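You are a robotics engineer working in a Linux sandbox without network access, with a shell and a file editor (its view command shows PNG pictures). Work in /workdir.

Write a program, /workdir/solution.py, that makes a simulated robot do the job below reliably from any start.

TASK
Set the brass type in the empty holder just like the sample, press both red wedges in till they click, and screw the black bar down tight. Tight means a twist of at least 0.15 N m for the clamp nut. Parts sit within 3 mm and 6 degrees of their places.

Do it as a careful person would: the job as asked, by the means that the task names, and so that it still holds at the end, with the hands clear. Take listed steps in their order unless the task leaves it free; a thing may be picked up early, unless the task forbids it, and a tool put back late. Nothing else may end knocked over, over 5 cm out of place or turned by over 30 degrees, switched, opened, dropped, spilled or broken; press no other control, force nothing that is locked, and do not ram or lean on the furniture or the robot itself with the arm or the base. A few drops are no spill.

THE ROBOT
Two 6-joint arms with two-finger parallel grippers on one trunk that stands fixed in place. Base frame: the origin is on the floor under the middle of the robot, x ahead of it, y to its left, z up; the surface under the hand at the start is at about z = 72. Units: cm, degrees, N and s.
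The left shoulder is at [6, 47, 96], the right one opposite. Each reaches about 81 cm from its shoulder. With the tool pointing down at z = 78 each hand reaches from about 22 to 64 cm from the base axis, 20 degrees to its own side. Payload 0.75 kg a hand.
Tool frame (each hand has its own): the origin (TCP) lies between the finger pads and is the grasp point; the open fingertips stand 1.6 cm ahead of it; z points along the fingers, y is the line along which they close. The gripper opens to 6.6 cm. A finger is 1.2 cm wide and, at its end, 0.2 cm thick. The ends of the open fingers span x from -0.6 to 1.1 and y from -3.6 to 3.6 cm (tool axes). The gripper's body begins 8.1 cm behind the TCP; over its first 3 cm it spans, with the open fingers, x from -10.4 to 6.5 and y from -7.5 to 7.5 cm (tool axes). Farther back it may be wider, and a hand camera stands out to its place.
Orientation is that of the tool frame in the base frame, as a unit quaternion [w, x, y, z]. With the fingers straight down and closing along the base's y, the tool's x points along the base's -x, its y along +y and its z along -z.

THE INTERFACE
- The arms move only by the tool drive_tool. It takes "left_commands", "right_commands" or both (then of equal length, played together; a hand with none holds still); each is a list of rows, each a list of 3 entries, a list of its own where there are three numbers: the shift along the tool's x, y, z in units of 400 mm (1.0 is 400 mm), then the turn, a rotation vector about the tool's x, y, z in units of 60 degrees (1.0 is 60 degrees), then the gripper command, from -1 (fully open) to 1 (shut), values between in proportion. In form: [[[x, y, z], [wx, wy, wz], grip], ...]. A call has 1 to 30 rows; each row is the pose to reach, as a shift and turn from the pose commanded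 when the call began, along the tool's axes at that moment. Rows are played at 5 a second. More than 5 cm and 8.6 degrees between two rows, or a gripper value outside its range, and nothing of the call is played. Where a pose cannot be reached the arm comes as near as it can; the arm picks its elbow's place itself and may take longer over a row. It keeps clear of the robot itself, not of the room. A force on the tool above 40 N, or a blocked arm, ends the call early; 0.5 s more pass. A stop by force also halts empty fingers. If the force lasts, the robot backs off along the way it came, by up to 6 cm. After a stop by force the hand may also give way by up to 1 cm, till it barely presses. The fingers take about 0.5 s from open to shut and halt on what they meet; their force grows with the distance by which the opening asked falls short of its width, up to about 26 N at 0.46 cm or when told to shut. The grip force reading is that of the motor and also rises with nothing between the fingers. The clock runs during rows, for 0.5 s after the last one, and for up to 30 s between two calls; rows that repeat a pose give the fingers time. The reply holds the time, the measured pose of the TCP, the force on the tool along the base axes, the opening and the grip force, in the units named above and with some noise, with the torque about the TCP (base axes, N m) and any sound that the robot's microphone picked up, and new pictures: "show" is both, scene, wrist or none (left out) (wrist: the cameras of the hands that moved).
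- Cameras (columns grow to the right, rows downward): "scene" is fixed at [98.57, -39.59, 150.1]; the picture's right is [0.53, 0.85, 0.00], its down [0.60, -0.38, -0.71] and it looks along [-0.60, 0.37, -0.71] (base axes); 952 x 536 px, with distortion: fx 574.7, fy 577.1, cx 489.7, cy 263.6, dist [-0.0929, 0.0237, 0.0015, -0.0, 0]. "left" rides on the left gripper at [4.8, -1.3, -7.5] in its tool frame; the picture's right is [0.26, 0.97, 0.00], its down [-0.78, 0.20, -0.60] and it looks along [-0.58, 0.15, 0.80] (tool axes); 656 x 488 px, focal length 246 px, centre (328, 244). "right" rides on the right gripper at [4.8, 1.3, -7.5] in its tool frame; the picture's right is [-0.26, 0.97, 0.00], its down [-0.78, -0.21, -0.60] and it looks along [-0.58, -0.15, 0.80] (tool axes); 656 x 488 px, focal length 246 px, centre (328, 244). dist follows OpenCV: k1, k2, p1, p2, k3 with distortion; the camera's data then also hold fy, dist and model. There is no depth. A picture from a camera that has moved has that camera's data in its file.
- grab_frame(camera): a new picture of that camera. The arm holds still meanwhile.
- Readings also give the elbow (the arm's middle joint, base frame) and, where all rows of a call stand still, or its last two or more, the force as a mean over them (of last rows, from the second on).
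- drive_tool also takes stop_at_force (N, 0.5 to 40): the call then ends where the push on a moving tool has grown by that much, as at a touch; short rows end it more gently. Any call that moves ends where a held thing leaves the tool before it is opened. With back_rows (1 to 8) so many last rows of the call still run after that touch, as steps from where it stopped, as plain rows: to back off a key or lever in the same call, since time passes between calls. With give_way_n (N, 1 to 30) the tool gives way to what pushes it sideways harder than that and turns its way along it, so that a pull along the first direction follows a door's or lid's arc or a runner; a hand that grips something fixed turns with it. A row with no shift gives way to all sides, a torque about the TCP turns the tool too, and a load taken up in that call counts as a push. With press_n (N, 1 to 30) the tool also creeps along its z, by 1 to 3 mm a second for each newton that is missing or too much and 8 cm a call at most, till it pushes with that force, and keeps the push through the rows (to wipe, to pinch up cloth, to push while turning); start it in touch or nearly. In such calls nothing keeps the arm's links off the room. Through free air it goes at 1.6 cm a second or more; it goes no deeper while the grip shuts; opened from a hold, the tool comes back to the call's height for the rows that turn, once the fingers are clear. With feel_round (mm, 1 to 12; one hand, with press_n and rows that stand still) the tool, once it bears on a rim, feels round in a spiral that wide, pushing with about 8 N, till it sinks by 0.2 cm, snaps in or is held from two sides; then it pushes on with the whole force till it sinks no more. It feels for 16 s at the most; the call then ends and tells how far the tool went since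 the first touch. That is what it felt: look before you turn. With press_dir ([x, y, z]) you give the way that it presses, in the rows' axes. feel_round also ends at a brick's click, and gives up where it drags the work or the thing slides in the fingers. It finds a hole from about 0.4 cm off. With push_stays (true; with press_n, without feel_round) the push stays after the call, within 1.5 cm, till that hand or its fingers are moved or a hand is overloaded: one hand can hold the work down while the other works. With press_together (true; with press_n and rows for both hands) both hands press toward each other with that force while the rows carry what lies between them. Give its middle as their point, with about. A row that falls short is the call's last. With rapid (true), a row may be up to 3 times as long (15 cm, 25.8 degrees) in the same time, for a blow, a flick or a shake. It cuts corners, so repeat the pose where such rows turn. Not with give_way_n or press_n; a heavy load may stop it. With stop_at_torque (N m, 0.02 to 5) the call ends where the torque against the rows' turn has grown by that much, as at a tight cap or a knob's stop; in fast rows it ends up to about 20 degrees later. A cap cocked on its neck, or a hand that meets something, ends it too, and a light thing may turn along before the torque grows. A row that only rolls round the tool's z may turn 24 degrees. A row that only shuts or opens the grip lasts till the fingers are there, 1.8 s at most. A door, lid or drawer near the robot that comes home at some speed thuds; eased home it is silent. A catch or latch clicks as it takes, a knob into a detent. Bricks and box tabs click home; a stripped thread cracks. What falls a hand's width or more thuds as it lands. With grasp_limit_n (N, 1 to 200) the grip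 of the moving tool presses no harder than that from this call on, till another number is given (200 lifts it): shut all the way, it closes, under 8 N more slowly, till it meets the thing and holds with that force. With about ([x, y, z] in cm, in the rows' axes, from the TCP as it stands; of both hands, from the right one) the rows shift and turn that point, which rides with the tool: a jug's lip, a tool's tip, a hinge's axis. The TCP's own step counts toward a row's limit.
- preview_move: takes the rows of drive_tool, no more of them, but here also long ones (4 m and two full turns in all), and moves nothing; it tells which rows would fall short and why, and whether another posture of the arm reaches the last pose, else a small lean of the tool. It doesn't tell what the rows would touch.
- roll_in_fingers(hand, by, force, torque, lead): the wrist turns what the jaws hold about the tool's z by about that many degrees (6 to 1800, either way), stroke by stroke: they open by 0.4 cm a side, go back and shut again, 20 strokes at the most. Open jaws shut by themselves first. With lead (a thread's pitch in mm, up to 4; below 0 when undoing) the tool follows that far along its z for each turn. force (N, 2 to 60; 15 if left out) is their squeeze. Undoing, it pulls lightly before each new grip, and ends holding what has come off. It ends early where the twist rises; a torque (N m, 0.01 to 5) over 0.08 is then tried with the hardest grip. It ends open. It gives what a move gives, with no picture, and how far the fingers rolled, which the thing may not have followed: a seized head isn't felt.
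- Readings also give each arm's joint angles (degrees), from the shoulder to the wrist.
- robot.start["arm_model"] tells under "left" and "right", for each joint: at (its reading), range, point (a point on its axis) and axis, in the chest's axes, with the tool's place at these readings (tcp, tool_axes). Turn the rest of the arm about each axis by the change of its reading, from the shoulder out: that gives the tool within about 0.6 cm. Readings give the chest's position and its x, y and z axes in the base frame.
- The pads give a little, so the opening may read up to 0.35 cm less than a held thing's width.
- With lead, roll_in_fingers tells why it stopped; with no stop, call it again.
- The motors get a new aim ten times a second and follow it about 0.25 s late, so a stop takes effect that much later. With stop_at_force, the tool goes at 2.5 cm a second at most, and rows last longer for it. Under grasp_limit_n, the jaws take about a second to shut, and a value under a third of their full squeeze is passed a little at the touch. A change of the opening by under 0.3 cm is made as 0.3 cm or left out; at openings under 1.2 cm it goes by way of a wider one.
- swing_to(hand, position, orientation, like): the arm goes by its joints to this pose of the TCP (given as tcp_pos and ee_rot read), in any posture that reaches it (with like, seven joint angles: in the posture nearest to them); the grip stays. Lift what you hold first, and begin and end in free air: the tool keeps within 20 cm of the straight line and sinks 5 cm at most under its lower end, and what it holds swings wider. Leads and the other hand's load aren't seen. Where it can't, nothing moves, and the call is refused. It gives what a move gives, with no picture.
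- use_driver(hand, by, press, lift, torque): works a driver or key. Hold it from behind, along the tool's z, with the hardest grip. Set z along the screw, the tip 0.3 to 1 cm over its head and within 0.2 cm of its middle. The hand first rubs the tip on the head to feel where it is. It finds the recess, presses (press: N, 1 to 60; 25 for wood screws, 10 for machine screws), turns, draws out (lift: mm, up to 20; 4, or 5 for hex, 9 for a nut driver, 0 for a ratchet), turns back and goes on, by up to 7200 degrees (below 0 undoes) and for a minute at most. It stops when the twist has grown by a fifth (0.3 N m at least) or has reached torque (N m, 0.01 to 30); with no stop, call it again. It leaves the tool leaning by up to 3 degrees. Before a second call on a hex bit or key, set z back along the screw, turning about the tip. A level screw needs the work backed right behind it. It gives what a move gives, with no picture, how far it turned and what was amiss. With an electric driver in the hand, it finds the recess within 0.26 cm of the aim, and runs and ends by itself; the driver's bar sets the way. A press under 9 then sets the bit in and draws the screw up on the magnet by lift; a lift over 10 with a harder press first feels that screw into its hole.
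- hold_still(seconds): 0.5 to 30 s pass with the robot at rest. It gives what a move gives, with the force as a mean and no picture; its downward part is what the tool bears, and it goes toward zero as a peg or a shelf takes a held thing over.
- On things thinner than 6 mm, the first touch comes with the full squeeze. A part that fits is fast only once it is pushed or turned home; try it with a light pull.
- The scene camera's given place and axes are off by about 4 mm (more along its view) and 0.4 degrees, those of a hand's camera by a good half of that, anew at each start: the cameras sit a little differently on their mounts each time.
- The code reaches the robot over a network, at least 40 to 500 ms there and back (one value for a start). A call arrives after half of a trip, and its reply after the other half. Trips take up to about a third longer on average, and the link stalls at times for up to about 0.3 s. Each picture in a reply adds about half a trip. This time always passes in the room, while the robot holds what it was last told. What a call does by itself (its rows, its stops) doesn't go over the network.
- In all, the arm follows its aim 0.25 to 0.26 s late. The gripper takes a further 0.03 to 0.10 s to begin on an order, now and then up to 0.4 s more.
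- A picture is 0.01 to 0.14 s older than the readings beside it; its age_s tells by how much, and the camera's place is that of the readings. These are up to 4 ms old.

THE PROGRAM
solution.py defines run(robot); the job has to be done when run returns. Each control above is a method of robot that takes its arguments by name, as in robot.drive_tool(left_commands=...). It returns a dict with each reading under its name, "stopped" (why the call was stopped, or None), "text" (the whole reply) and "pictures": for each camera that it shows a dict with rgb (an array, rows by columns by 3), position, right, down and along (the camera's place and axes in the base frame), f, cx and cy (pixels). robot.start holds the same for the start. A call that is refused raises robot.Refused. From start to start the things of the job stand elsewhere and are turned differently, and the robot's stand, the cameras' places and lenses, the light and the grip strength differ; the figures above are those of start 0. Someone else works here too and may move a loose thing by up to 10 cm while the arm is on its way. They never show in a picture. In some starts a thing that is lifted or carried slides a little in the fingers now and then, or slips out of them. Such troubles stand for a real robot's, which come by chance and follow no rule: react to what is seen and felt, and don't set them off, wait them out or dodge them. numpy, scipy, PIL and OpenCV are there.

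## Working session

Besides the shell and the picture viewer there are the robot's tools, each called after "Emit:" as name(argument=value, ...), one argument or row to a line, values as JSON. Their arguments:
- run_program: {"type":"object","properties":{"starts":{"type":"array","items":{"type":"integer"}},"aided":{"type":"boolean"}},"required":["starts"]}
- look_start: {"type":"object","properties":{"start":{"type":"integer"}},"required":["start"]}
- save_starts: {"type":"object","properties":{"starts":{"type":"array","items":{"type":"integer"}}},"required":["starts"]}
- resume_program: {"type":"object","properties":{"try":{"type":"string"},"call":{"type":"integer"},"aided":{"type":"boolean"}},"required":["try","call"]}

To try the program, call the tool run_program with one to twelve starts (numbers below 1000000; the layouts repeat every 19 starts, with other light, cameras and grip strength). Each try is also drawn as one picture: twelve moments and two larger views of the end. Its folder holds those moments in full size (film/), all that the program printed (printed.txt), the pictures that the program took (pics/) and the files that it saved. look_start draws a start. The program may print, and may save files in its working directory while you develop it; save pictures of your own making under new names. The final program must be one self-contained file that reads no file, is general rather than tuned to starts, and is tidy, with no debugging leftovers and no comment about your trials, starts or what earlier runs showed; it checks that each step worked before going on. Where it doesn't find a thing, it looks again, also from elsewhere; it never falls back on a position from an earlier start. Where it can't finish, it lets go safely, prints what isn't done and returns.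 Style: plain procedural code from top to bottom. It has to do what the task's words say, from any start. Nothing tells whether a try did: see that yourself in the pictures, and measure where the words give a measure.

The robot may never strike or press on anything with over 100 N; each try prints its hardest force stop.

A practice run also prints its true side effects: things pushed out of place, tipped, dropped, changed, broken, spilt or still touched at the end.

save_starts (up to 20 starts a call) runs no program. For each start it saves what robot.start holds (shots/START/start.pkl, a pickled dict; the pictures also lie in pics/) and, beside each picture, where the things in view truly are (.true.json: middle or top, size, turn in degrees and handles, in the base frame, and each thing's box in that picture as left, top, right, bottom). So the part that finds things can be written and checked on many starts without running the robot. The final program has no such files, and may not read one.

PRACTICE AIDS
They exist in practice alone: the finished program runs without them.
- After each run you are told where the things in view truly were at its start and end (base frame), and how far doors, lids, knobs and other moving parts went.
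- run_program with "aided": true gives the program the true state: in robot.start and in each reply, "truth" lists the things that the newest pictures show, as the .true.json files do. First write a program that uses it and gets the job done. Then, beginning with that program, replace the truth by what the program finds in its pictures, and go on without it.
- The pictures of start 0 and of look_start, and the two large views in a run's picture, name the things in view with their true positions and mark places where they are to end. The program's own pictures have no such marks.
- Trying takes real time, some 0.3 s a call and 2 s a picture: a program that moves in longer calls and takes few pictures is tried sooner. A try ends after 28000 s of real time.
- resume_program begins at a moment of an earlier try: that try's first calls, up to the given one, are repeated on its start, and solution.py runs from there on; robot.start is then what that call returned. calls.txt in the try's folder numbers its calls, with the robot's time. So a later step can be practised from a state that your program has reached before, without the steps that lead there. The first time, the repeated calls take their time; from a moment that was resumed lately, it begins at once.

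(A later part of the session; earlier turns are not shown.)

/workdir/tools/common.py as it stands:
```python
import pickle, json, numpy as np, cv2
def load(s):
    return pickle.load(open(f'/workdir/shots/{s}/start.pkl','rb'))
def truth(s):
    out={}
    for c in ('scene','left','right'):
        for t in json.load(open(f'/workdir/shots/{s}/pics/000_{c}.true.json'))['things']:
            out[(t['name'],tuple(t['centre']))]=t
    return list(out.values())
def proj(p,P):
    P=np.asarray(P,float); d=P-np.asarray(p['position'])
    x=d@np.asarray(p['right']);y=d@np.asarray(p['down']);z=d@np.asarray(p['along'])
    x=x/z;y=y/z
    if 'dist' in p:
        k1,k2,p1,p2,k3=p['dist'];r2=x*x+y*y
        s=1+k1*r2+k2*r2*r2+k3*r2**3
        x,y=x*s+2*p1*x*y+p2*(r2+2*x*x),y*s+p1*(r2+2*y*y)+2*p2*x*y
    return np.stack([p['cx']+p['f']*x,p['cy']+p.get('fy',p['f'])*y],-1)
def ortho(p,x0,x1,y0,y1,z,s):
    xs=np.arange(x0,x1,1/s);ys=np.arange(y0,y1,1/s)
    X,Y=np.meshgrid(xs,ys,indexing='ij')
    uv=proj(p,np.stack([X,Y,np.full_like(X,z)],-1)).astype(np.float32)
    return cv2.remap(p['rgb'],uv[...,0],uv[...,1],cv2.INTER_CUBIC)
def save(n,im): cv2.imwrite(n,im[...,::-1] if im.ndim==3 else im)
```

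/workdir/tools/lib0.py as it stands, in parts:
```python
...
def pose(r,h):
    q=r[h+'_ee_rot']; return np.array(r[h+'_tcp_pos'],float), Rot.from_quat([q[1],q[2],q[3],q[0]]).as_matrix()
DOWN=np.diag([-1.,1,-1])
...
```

View /workdir/runs/003_start0/film.png

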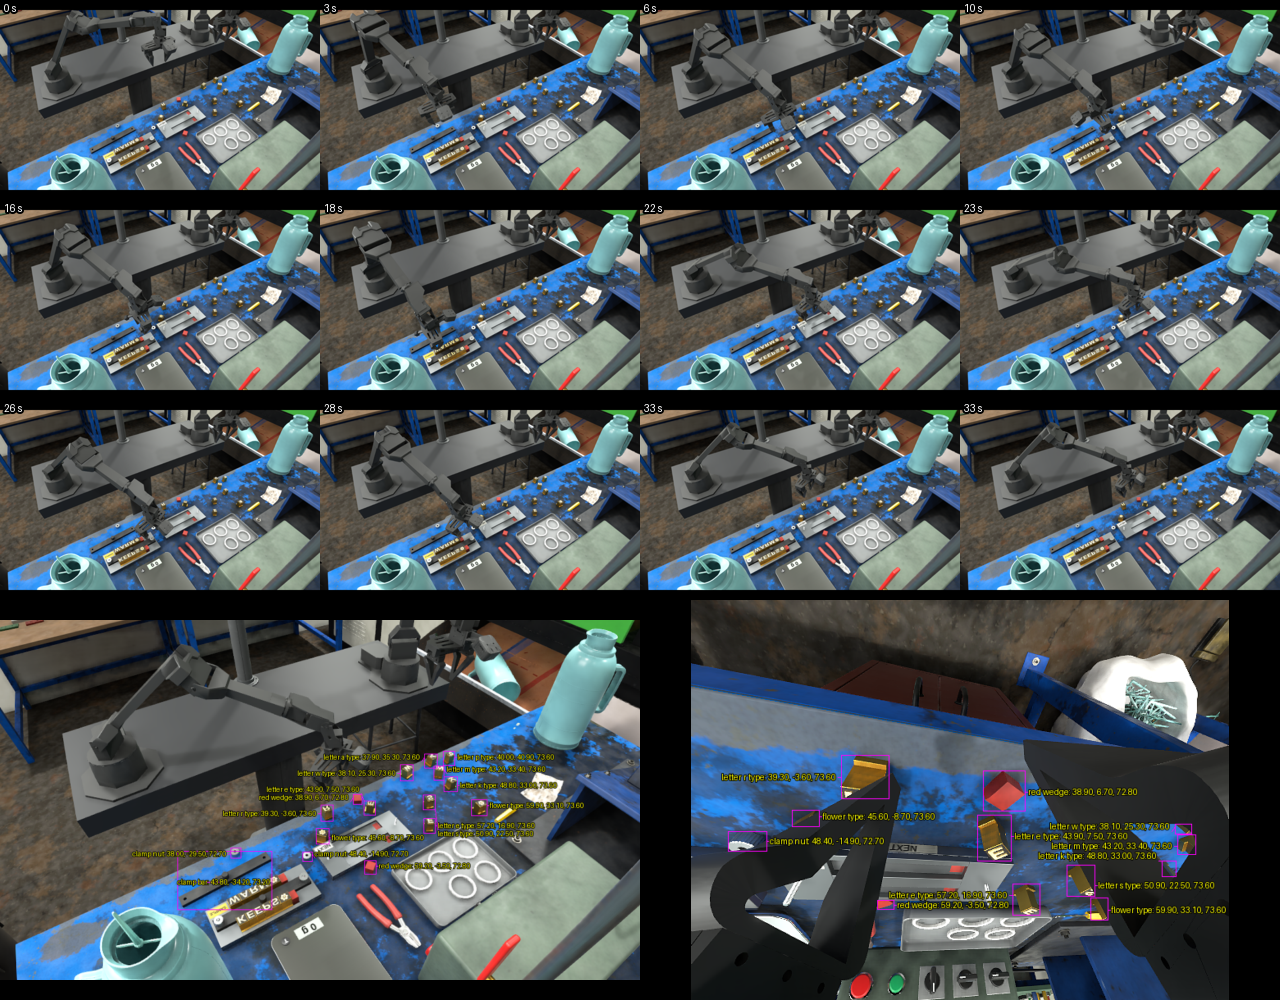

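```bash
cd /workdir; cat > tools/mont.py <<'E'
import sys,cv2,numpy as np
out=sys.argv[1]; cols=int(sys.argv[2]); sc=float(sys.argv[3]); fs=sys.argv[4:]
ims=[]
for f in fs:
    crop=None
    if '@' in f: f,c=f.split('@'); crop=list(map(int,c.split(',')))
    im=cv2.imread(f)
    if crop: im=im[crop[1]:crop[3],crop[0]:crop[2]]
    im=cv2.resize(im,None,fx=sc,fy=sc,interpolation=cv2.INTER_CUBIC if sc>1 else cv2.INTER_AREA)
    cv2.putText(im,f.split('/')[-1][:-4],(3,14),0,.5,(0,255,255),1); ims.append(im)
H=max(i.shape[0] for i in ims);W=max(i.shape[1] for i in ims)
ims=[cv2.copyMakeBorder(i,0,H-i.shape[0],0,W-i.shape[1],0) for i in ims]
while len(ims)%cols: ims.append(ims[0]*0)
cv2.imwrite(out,np.vstack([np.hstack(ims[i:i+cols]) for i in range(0,len(ims),cols)]))
E
P=runs/003_start0/pics; python3 tools/mont.py v/m.png 2 1.4 $P/00{2,3,4,5,6,8}_right.png
```

```text
(no output)
```

View /workdir/v/m.png

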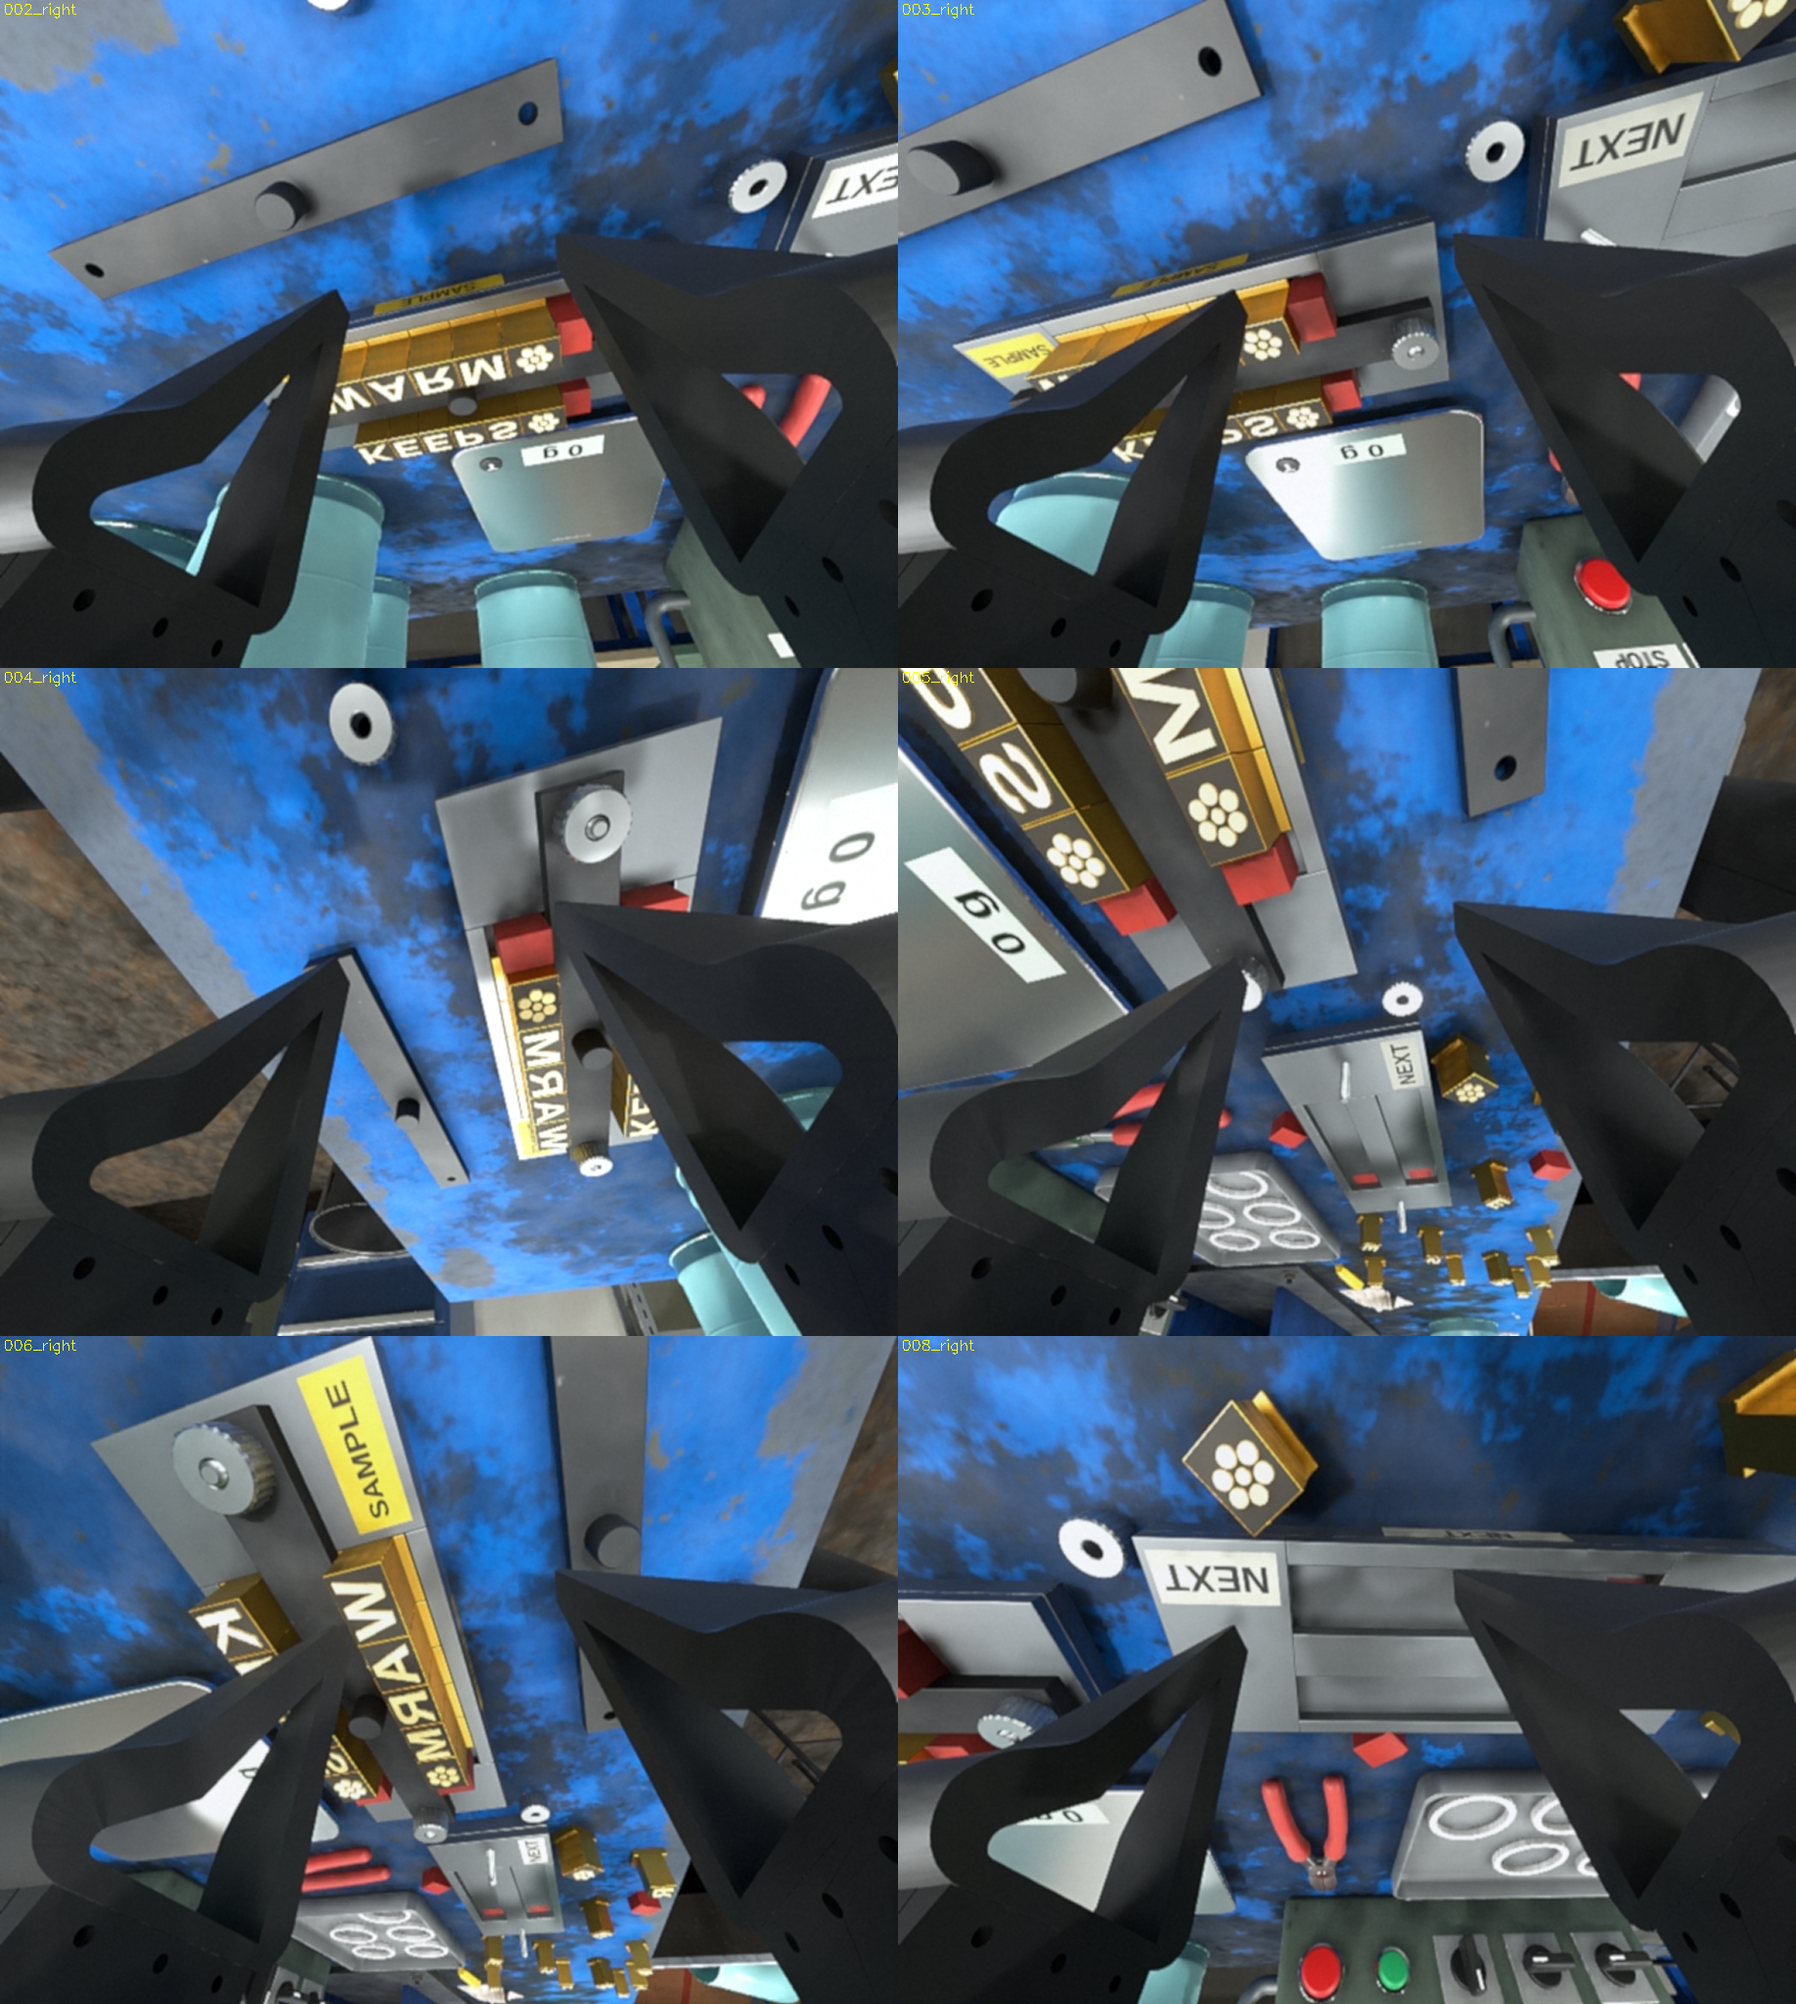

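```bash
cd /workdir; cat > tools/kin.py <<'E'
import numpy as np, pickle, time, cv2
from types import SimpleNamespace as NS
from scipy.spatial.transform import Rotation as Rot
SH={'left':np.array([6.,47,96]),'right':np.array([6.,-47,96])}
SIGN={'left':np.array([-1,1,1,-1,1,-1.]),'right':np.ones(6)}
L1,L2,L3,OFF=30.594,30.0,19.974,11.31
QLO=np.array([-175,-104,2,-175,-105,-175.]);QHI=np.array([175,70,178,175,126,175.])
CT=np.array([[0,0,1],[0,1,0],[-1,0,0.]])
def rot(ax,a):
    a=np.radians(a);c,s=np.cos(a),np.sin(a);R=np.zeros(np.shape(a)+(3,3));i,j=(ax+1)%3,(ax+2)%3
    R[...,ax,ax]=1;R[...,i,i]=c;R[...,j,j]=c;R[...,i,j]=-s;R[...,j,i]=s;return R
def fk(h,q):
    q=np.asarray(q,float)
    A=rot(2,q[...,0]);U=A@rot(1,q[...,1]+OFF-90);F=A@rot(1,q[...,1]+q[...,2]-90)
    R=F@rot(0,q[...,3])@rot(1,q[...,4])@rot(0,q[...,5])@CT
    return SH[h]+L1*U[...,0]+L2*F[...,0]+L3*R[...,2],R
def ik(h,p,R):
    w=p-L3*R[...,2]-SH[h];r=np.hypot(w[...,0],w[...,1]);D=np.hypot(r,w[...,2]);a=np.arctan2(r,w[...,2])
    with np.errstate(invalid='ignore'):
        u=np.degrees(a-np.arccos((L1**2+D*D-L2**2)/(2*L1*D)));f=np.degrees(a+np.arccos((L2**2+D*D-L1**2)/(2*L2*D)))
    q1=np.degrees(np.arctan2(w[...,1],w[...,0]));F=rot(2,q1)@rot(1,f-90)
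    M=np.swapaxes(F,-1,-2)@R@CT.T
    q5=np.degrees(np.arccos(np.clip(M[...,0,0],-1,1)));q4=np.degrees(np.arctan2(M[...,1,0],-M[...,2,0]));q6=np.degrees(np.arctan2(M[...,0,1],M[...,0,2]))
    return np.stack([q1,u-OFF,f-u+OFF,q4,q5,q6],-1)
def ori(az,tilt,top=True):
    """tool leaning by tilt toward azimuth az; camera above (top) or below"""
    return rot(2,az)@rot(1,-tilt)@np.diag([-1.,1,-1])@rot(2,180. if top else 0.)
def pose(r,h):
    q=r[h+'_ee_rot']; return np.array(r[h+'_tcp_pos'],float), Rot.from_quat([q[1],q[2],q[3],q[0]]).as_matrix()
def joints(r,h): return np.delete(np.array(r[h+'_joint angles']),2)*SIGN[h]
def rv(R): return Rot.from_matrix(R).as_rotvec(degrees=True)
def vr(v): return Rot.from_rotvec(v,degrees=True).as_matrix()
E
cat > tools/lib1.py <<'E'
S=NS(cmd={},grip={'left':-1.,'right':-1.},log=[],t=time.time())
def init(robot):
    S.robot=robot; S.r=robot.start
    for h in ('left','right'):
        S.cmd[h]=pose(robot.start,h)
def sync(h):
    p,R=S.cmd[h]; q=Rot.from_matrix(R).as_quat()[[3,0,1,2]]
    S.r=S.robot.swing_to(hand=h,position=[float(v) for v in p],orientation=[float(v) for v in q])
def play(h,path,show='none',tag='',**kw):
    while len(path)>0:
        part,path=path[:30],path[30:]
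        p0,R0=S.cmd[h]
        rows=[[(R0.T@(p-p0)/40).tolist(),(rv(R0.T@R)/60).tolist(),float(S.grip[h])] for p,R in part]
        t=time.time()
        r=S.robot.drive_tool(**{h+'_commands':rows},show='none' if path else show,**kw)
        S.cmd[h]=part[-1]; S.r=r
        if 'commanded pose is now the measured' in r['text']: S.cmd[h]=pose(r,h)
        odd=[l for l in r['text'].split('\n') if not l.startswith(('left_','right_','chest','clock','left joints','right joints'))]
        pm,Rm=pose(r,h);p,R=part[-1]
        print(len(S.log),tag,h,'t%.1f'%r['clock'],'rt%.1f'%(time.time()-t),p.round(2),'err',(pm-p).round(2),'dq',(joints(r,h)-ik(h,p,R)).round(1),'F',r[h+'_ft_force'],'w',r[h+'_width'],r[h+'_grasp_force'],*odd)
        r['cmd']=dict(S.cmd);r['hand']=h;r['tag']=tag;S.log.append(r)
        if r['stopped']: break
    return r
def line(h,p,R,step=2.5,astep=8.,hold=0,grip=None,**kw):
    p=np.array(p,float);p0,R0=S.cmd[h];w=rv(R0.T@R)
    if grip is not None: S.grip[h]=grip
    n=max(1,int(np.ceil(max(np.linalg.norm(p-p0)/step,np.linalg.norm(w)/astep))))
    return play(h,[(p0+(p-p0)*i/n,R0@vr(w*i/n)) for i in range(1,n+1)]+[(p,R)]*hold,**kw)
def jmove(h,p,R,hold=0,grip=None,**kw):
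    p=np.array(p,float);q0=ik(h,*S.cmd[h]);q1=ik(h,p,R)
    if grip is not None: S.grip[h]=grip
    assert np.all(q1>QLO) and np.all(q1<QHI),q1
    n=1
    while True:
        P,Rs=fk(h,q0+(q1-q0)*np.linspace(0,1,n+1)[:,None])
        if np.linalg.norm(np.diff(P,axis=0),axis=1).max()<4 and np.linalg.norm(rv(np.swapaxes(Rs[:-1],1,2)@Rs[1:]),axis=1).max()<8.4: break
        n+=1
    return play(h,list(zip(P[1:],Rs[1:]))+[(p,R)]*hold,**kw)
def dump(): pickle.dump(S.log,open('log.pkl','wb'))
E
cat > tools/c.py <<'E'
import sys; sys.path.insert(0,'tools')
from kin import *
L=pickle.load(open('runs/003_start0/log.pkl','rb'))
for r in L[::3]:
  for h in ('left','right'):
    p,R=pose(r,h);q=joints(r,h);p2,R2=fk(h,q);print(h,(p2-p).round(2),rv(R2@R.T).round(2),(ik(h,p,R)-q).round(2))
h='left'
for p,a in [((51,0,82),(-60,35,1)),((51,5,79),(-90,35,1)),((51,8,78),(0,35,1)),((39,7,76),(-28,30,1)),((39,7,76),(-118,30,1)),((39,7,76),(62,10,1))]:
    print(ik(h,np.array(p,float),ori(*a)).round(0))
E
python3 tools/c.py
```

```text
left [ 0.04 -0.03 -0.  ] [ 0.02  0.07 -0.08] [ 0.01 -0.15  0.19  0.01 -0.11 -0.07]
right [ 0.04 -0.03 -0.02] [-0.07 -0.05  0.07] [ 0.02 -0.04  0.04  0.09  0.02  0.04]
left [ 0.   -0.   -0.01] [ 0.06  0.16 -0.08] [ 0.   -0.12  0.13  0.01 -0.18 -0.08]
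right [ 0.03  0.04 -0.05] [ 0.02 -0.01  0.02] [-0.01 -0.11  0.12 -0.02  0.01  0.01]
left [ 0.05 -0.02 -0.03] [ 0.06  0.16 -0.08] [-0.01 -0.21  0.22  0.01 -0.18 -0.09]
right [-0.02  0.03 -0.04] [-0.09  0.01  0.01] [-0.05 -0.61  1.15  0.06 -0.6  -0.04]
left [ 0.04 -0.02 -0.02] [ 0.06  0.16 -0.08] [-0.01 -0.19  0.22  0.01 -0.2  -0.09]
right [ 0.02  0.02 -0.02] [-0.03  0.03  0.05] [-0.01 -0.12  0.19  0.01 -0.11  0.04]
left [ 0.04 -0.01 -0.02] [ 0.06  0.04 -0.08] [ 0.01 -0.12  0.12 -0.04 -0.07 -0.07]
right [-0.02 -0.   -0.02] [-0.08  0.04  0.11] [-0.02 -0.05  0.06 -0.   -0.1   0.09]
[ -43.   50.   65.  -18.   33. -151.]
[ -34.   53.   64.  -39.   49. -101.]
[-49.  49.  75.  43.  40. 101.]
[-56.  38. 101.  45.  19. 112.]
[-40.  46.  83. -39.  51. -76.]
[-54.  51.  68.  10.  66.  60.]
```

```bash
cd /workdir; cat tools/kin.py tools/lib1.py > solution.py; cat >> solution.py <<'E'
def run(robot):
    init(robot)
    sync('left');sync('right')
    print(S.r['text'])
    jmove('right',(30,-35,92),ori(0,0,False))
    h='left'
    jmove(h,(45,15,90),ori(-70,30))
    V=[((51,2,90),(-70,35)),((51,0,84),(-60,35)),((51,-4,80),(-65,40)),((51,5,79),(-90,35)),((51,8,78),(0,35)),((51,8,78),(-20,35)),((48,3,78),(-20,25)),((51,10.5,78),(-70,20)),
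       ((42,7,82),(-28,30)),((39,7,76),(-28,30)),((39,7,78),(-118,30)),((39,7,76),(-118,40)),((37,7,78),(-73,15)),((36,7,76),(28,10)),
       ((40,20,84),(-80,30))]
    for p,a in V: jmove(h,p,ori(*a),hold=2,show='wrist',tag='view')
    for p in [(50.9,22.5),(48.8,33),(43.2,33.4),(38.1,25.3),(37.9,35.3),(40,40.9),(59.9,33.1),(57.2,16.9),(43.9,7.5)]:
        jmove(h,(p[0],p[1],78),ori(-75,30),hold=2,show='wrist',tag='type')
    jmove(h,(36,14,92),ori(-80,10),hold=2)
    for g in (-.5,0,.25,.5,.75,1,-1): line(h,*S.cmd[h],hold=4,grip=g,show='wrist',tag='fing')
    h='right'
    for p,a in [((36,-6,95),(90,60,False)),((38,-2,90),(80,55,False)),((26,2,95),(50,60,False)),((46,-2,95),(110,60,False))]:
        jmove(h,p,ori(*a),hold=2,show='both',tag='gripper')
    jmove('left',(36,34,92),ori(-80,10),hold=2)
    jmove(h,(45,-15,90),ori(70,30,False))
    for p,a in [((50,-12,80),(60,25,False)),((45,-10,80),(20,25,False)),((40,-20,88),(0,20,False)),((53,-27,88),(70,30)),((53,-27,82),(70,30)),((53,-21,80),(0,35)),((53,-34,80),(60,30)),((44,-34,78),(60,30)),((44,-24,77),(60,30)),((48.4,-14.9,77),(10,30)),((38,-29.5,76),(60,30))]:
        jmove(h,p,ori(*a),hold=2,show='wrist',tag='view')
    dump()
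E
python3 - <<'E'
import re
exec(open('/workdir/tools/kin.py').read())
for p,a in [((36,-6,95),(90,60,False)),((38,-2,90),(80,55,False)),((26,2,95),(50,60,False)),((46,-2,95),(110,60,False)),((50,-12,80),(60,25,False)),((45,-10,80),(20,25,False)),((40,-20,88),(0,20,False)),((53,-27,88),(70,30)),((53,-27,82),(70,30)),((53,-21,80),(0,35)),((53,-34,80),(60,30)),((44,-34,78),(60,30)),((44,-24,77),(60,30)),((48.4,-14.9,77),(10,30)),((38,-29.5,76),(60,30))]:
    print(p,a,ik('right',np.array(p,float),ori(*a)).round(0))
for p,a in [((45,15,90),(-70,30)),((51,2,90),(-70,35)),((51,0,84),(-60,35)),((51,-4,80),(-65,40)),((51,5,79),(-90,35)),((51,8,78),(0,35)),((51,8,78),(-20,35)),((48,3,78),(-20,25)),((51,10.5,78),(-70,20)),
       ((42,7,82),(-28,30)),((39,7,76),(-28,30)),((39,7,78),(-118,30)),((39,7,76),(-118,40)),((37,7,78),(-73,15)),((36,7,76),(28,10)),
       ((40,20,84),(-80,30)),((36,14,92),(-80,10))]: print(p,a,ik('left',np.array(p,float),ori(*a)).round(0))
E
```

```text
(36, -6, 95) (90, 60, False) [  38.   17.  111.   84.   43. -114.]
(38, -2, 90) (80, 55, False) [  45.   25.  105.   89.   28. -111.]
(26, 2, 95) (50, 60, False) [  76.   14.  114. -103.   23.  118.]
(46, -2, 95) (110, 60, False) [ 32.  45.  61.  63.  72. -98.]
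(50, -12, 80) (60, 25, False) [ 35.  40.  85.  19.  34. -39.]
(45, -10, 80) (20, 25, False) [ 48.  36.  92. -22.  31.  45.]
(40, -20, 88) (0, 20, False) [ 45.  15. 109. -21.  43.  58.]
(53, -27, 88) (70, 30) [ 14.  27.  93.  34.  48. 103.]
(53, -27, 82) (70, 30) [14. 33. 95. 39. 41. 96.]
(53, -21, 80) (0, 35) [  36.   35.   98.  -51.   26. -101.]
(53, -34, 80) (60, 30) [  6.  32. 103.  45.  35.  91.]
(44, -34, 78) (60, 30) [  8.  24. 125.  64.  26.  70.]
(44, -24, 77) (60, 30) [ 23.  29. 118.  66.  19.  83.]
(48.4, -14.9, 77) (10, 30) [  43.   39.   97.  -41.   24. -112.]
(38, -29.5, 76) (60, 30) [ 18.  23. 135.  95.  20.  47.]
(45, 15, 90) (-70, 30) [ -32.   20.   99.  -29.   40. -124.]
(51, 2, 90) (-70, 35) [ -40.   42.   63.  -24.   46. -138.]
(51, 0, 84) (-60, 35) [ -43.   48.   64.  -17.   35. -152.]
(51, -4, 80) (-65, 40) [ -45.   57.   57.  -26.   31. -142.]
(51, 5, 79) (-90, 35) [ -34.   53.   64.  -39.   49. -101.]
(51, 8, 78) (0, 35) [-49.  49.  75.  43.  40. 101.]
(51, 8, 78) (-20, 35) [-46.  45.  83.  38.  24. 123.]
(48, 3, 78) (-20, 25) [-50.  51.  68.  19.  41. 138.]
(51, 10.5, 78) (-70, 20) [ -35.   48.   72.  -16.   45. -135.]
(42, 7, 82) (-28, 30) [-52.  32.  96.  28.  26. 133.]
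(39, 7, 76) (-28, 30) [-56.  38. 101.  45.  19. 112.]
(39, 7, 78) (-118, 30) [-40.  44.  84. -38.  53. -78.]
(39, 7, 76) (-118, 40) [-36.  48.  85. -52.  54. -64.]
(37, 7, 78) (-73, 15) [ -50.   37.   93.  -10.   37. -150.]
(36, 7, 76) (28, 10) [-57.  44.  81.  12.  54.  88.]
(40, 20, 84) (-80, 30) [-28.  19. 116. -45.  34. -93.]
(36, 14, 92) (-80, 10) [ -45.   16.   97.   -7.   59. -142.]
```

```bash
cd /workdir; cat > tools/a.py <<'E'
import sys; sys.path.insert(0,'tools')
from common import *
ims=[]
for s in (0,4,11,17):
    d=load(s);p=d['pictures']['scene']
    im=ortho(p,22,100,-75,85,72,5.5)
    for x in range(30,100,10): cv2.putText(im,str(x),(0,int((x-22)*5.5)+4),0,.45,(255,255,0),1); cv2.line(im,(20,int((x-22)*5.5)),(2000,int((x-22)*5.5)),(255,255,0),1) if x%20==0 else 0
    for y in range(-70,90,10): cv2.putText(im,str(y),(int((y+75)*5.5)-8,12),0,.45,(255,255,0),1); cv2.line(im,(int((y+75)*5.5),14),(int((y+75)*5.5),1000),(255,255,0),1) if y%20==0 else 0
    ims.append(im)
save('v/m.png',np.vstack([np.hstack(ims[:2]),np.hstack(ims[2:])]))
E
python3 tools/a.py
```

```text
(no output)
```

View /workdir/v/m.png

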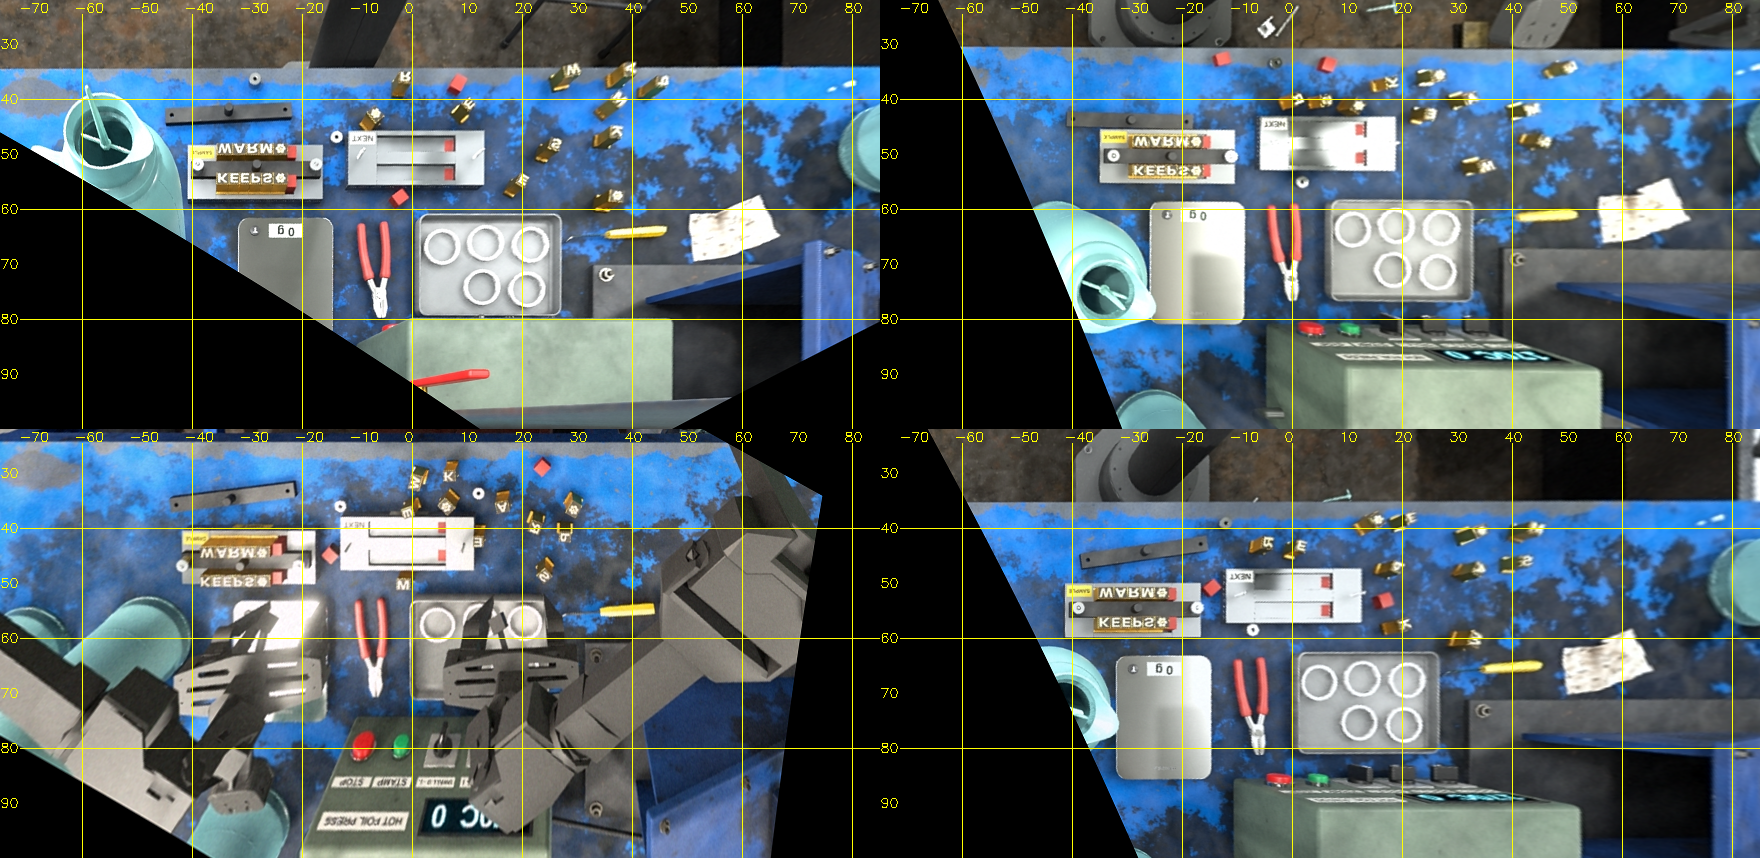

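```bash
cd /workdir; sed -i 's/((26,2,95),(50,60,False)),//' solution.py
```

```text
(no output)
```

Emit:
run_program(
  starts=[0],
)

```text
start 0: the program ran to its end; ended at 155 s after 58 calls; force stops 4, the hardest at 52 N; side effects: ty nut1 on the floor; picture: runs/004_start0/film.png
truly, at the start (base frame, cm): letter k type middle [48.8, 33.0, 73.6], turned 175.0 degrees; letter e type middle [43.9, 7.5, 73.6], turned -46.0 degrees; letter e type middle [57.2, 16.9, 73.6], turned -118.0 degrees; letter p type middle [40.0, 40.9, 73.6], turned -3.0 degrees; letter s type middle [50.9, 22.5, 73.6], turned -107.0 degrees; flower type middle [59.9, 33.1, 73.6], turned -96.0 degrees; letter w type middle [38.1, 25.3, 73.6], turned -77.0 degrees; letter a type middle [37.9, 35.3, 73.6], turned -175.0 degrees; letter r type middle [39.3, -3.6, 73.6], turned -93.0 degrees; letter m type middle [43.2, 33.4, 73.6], turned 43.0 degrees; flower type middle [45.6, -8.7, 73.6], turned -139.0 degrees; clamp bar middle [43.8, -34.2, 73.2], turned -87.0 degrees; red wedge middle [59.2, -3.5, 72.8], turned 127.0 degrees; clamp nut middle [48.4, -14.9, 72.7], turned 118.0 degrees; red wedge middle [38.9, 6.7, 72.8], turned -28.0 degrees; clamp nut middle [38.0, -29.5, 72.7], turned -86.0 degrees
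truly, at the end (base frame, cm): letter k type middle [48.8, 33.0, 73.6], turned 175.0 degrees; letter e type middle [43.3, 8.2, 72.9], turned 139.0 degrees; letter e type middle [57.2, 16.9, 73.6], turned -118.0 degrees; letter p type middle [40.0, 40.9, 73.6], turned -3.0 degrees; letter s type middle [50.9, 22.5, 73.6], turned -107.0 degrees; flower type middle [59.9, 33.1, 73.6], turned -96.0 degrees; letter w type middle [38.1, 25.3, 73.6], turned -77.0 degrees; letter a type middle [37.9, 35.3, 73.6], turned -175.0 degrees; letter r type middle [39.3, -3.6, 73.6], turned -93.0 degrees; letter m type middle [43.2, 33.4, 73.6], turned 43.0 degrees; flower type middle [45.6, -8.7, 73.6], turned -139.0 degrees; clamp bar middle [38.1, -35.6, 73.2], turned -57.0 degrees; red wedge middle [59.2, -3.5, 72.8], turned 127.0 degrees; clamp nut middle [48.4, -14.9, 72.7], turned 118.0 degrees; red wedge middle [38.6, 6.9, 72.8], turned -18.0 degrees; bench scale tare button middle [65.4, -29.5, 73.9], slid to -0.0 (shut 0.0, open 0.2)
truly, parts that move: bench scale tare button slides from 0 (shut) to 2 (open) mm: -0 at the start, -0 to -0 on the way, -0 at the end
.87 -1.21] dq [-0.3  0.5  1.5 -0.2 -0.  -0.3] F [-2.1, -2.6, 0.2] w 6.59 0.0 stops so far: 3, the hardest at 52 N
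44 view right t116.1 rt3.4 [ 45. -10.  80.] err [-0.5  -0.79 -2.26] dq [-0.2  2.2  0.6 -0.1 -0.5 -0.1] F [2.2, 2.1, -1.9] w 6.59 0.0 stops so far: 3, the hardest at 52 N
45 view right t117.9 rt2.5 [ 40. -20.  88.] err [-0.38 -0.2  -1.71] dq [ 0.2  2.1  0.3 -0.1 -0.3 -0.3] F [1.8, 1.2, -1.0] w 6.59 0.1 stops so far: 3, the hardest at 52 N
46 view right t122.0 rt4.5 [ 53. -27.  88.] err [-0.66 -0.12 -1.23] dq [ 0.1  0.8  0.9 -0.3 -0.2 -0.5] F [-2.7, -0.7, 0.1] w 6.59 0.1 stops so far: 3, the hardest at 52 N
47 view right t123.5 rt2.6 [ 53. -27.  82.] err [-0.38 -0.01 -0.58] dq [ 0.1  0.5  0.2 -0.3  0.   0.1] F [0.4, -0.4, 0.9] w 6.59 0.0 stops so far: 3, the hardest at 52 N
48 view right t128.1 rt4.6 [ 52.78 -23.85  79.27] err [-3.79 -4.25 -2.35] dq [-7.1 -0.4  1.6 29.6  8.3 65.8] F [-1.0, -0.6, 0.0] w 6.59 0.1 stops so far: 4, the hardest at 52 N stopped in row 20 (right hand): the force on the tool passed its limit at 49 N (the readings are from after the stop); the commanded pose is now the measured one
49 view right t132.4 rt5.0 [ 53. -34.  80.] err [-5.07  7.14 -2.28] dq [ 10.    1.9   0.9  -3.9   2.2 -13.1] F [-3.3, -0.4, 1.4] w 6.54 0.0 stops so far: 5, the hardest at 52 N stopped in row 19 (right hand): the arm was blocked (hand on something outside); the commanded pose is now the measured one
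50 view right t134.3 rt3.8 [ 44. -34.  78.] err [ 0.25  0.19 -0.36] dq [ 0.2  1.  -0.7  0.5 -0.2 -1.4] F [2.5, 0.5, -1.5] w 6.59 0.1 stops so far: 5, the hardest at 52 N
51 view right t135.9 rt2.5 [ 44. -24.  77.] err [-0.07 -0.14  0.13] dq [ 0.1 -0.4  0.5  0.3 -0.5 -1.7] F [-1.6, -1.4, 0.6] w 6.59 0.1 stops so far: 5, the hardest at 52 N
52 view right t142.6 rt6.6 [ 46.23 -17.81  75.66] err [ 0.05 -0.5  -0.18] dq [-0.2  0.1  0.5 -2.2 -0.2  1.5] F [-1.2, -2.0, 0.3] w 6.59 0.0 stops so far: 5, the hardest at 52 N
53 view right t145.2 rt4.7 [ 48.4 -14.9  77. ] err [ 0.05 -0.27 -0.2 ] dq [ 0.1  0.3  0.2 -2.2  0.2  1.6] F [-2.6, -1.7, 1.2] w 6.59 0.1 stops so far: 5, the hardest at 52 N
54 view right t151.9 rt7.9 [ 38.26 -26.07  75.29] err [ 0.52  0.1  -0.26] dq [ 0.2  0.9 -1.  -0.3 -0.9 -1.3] F [3.0, 0.8, -0.7] w 6.57 0.0 heard: thud, thud, thud stops so far: 5, the hardest at 52 N
55 view right t154.5 rt5.5 [ 38.  -29.5  76. ] err [ 0.3   0.13 -0.24] dq [ 0.3  0.8 -0.7  1.1 -0.5 -2.2] F [1.2, 0.6, -2.2] w 6.59 0.1 stops so far: 5, the hardest at 52 N
```

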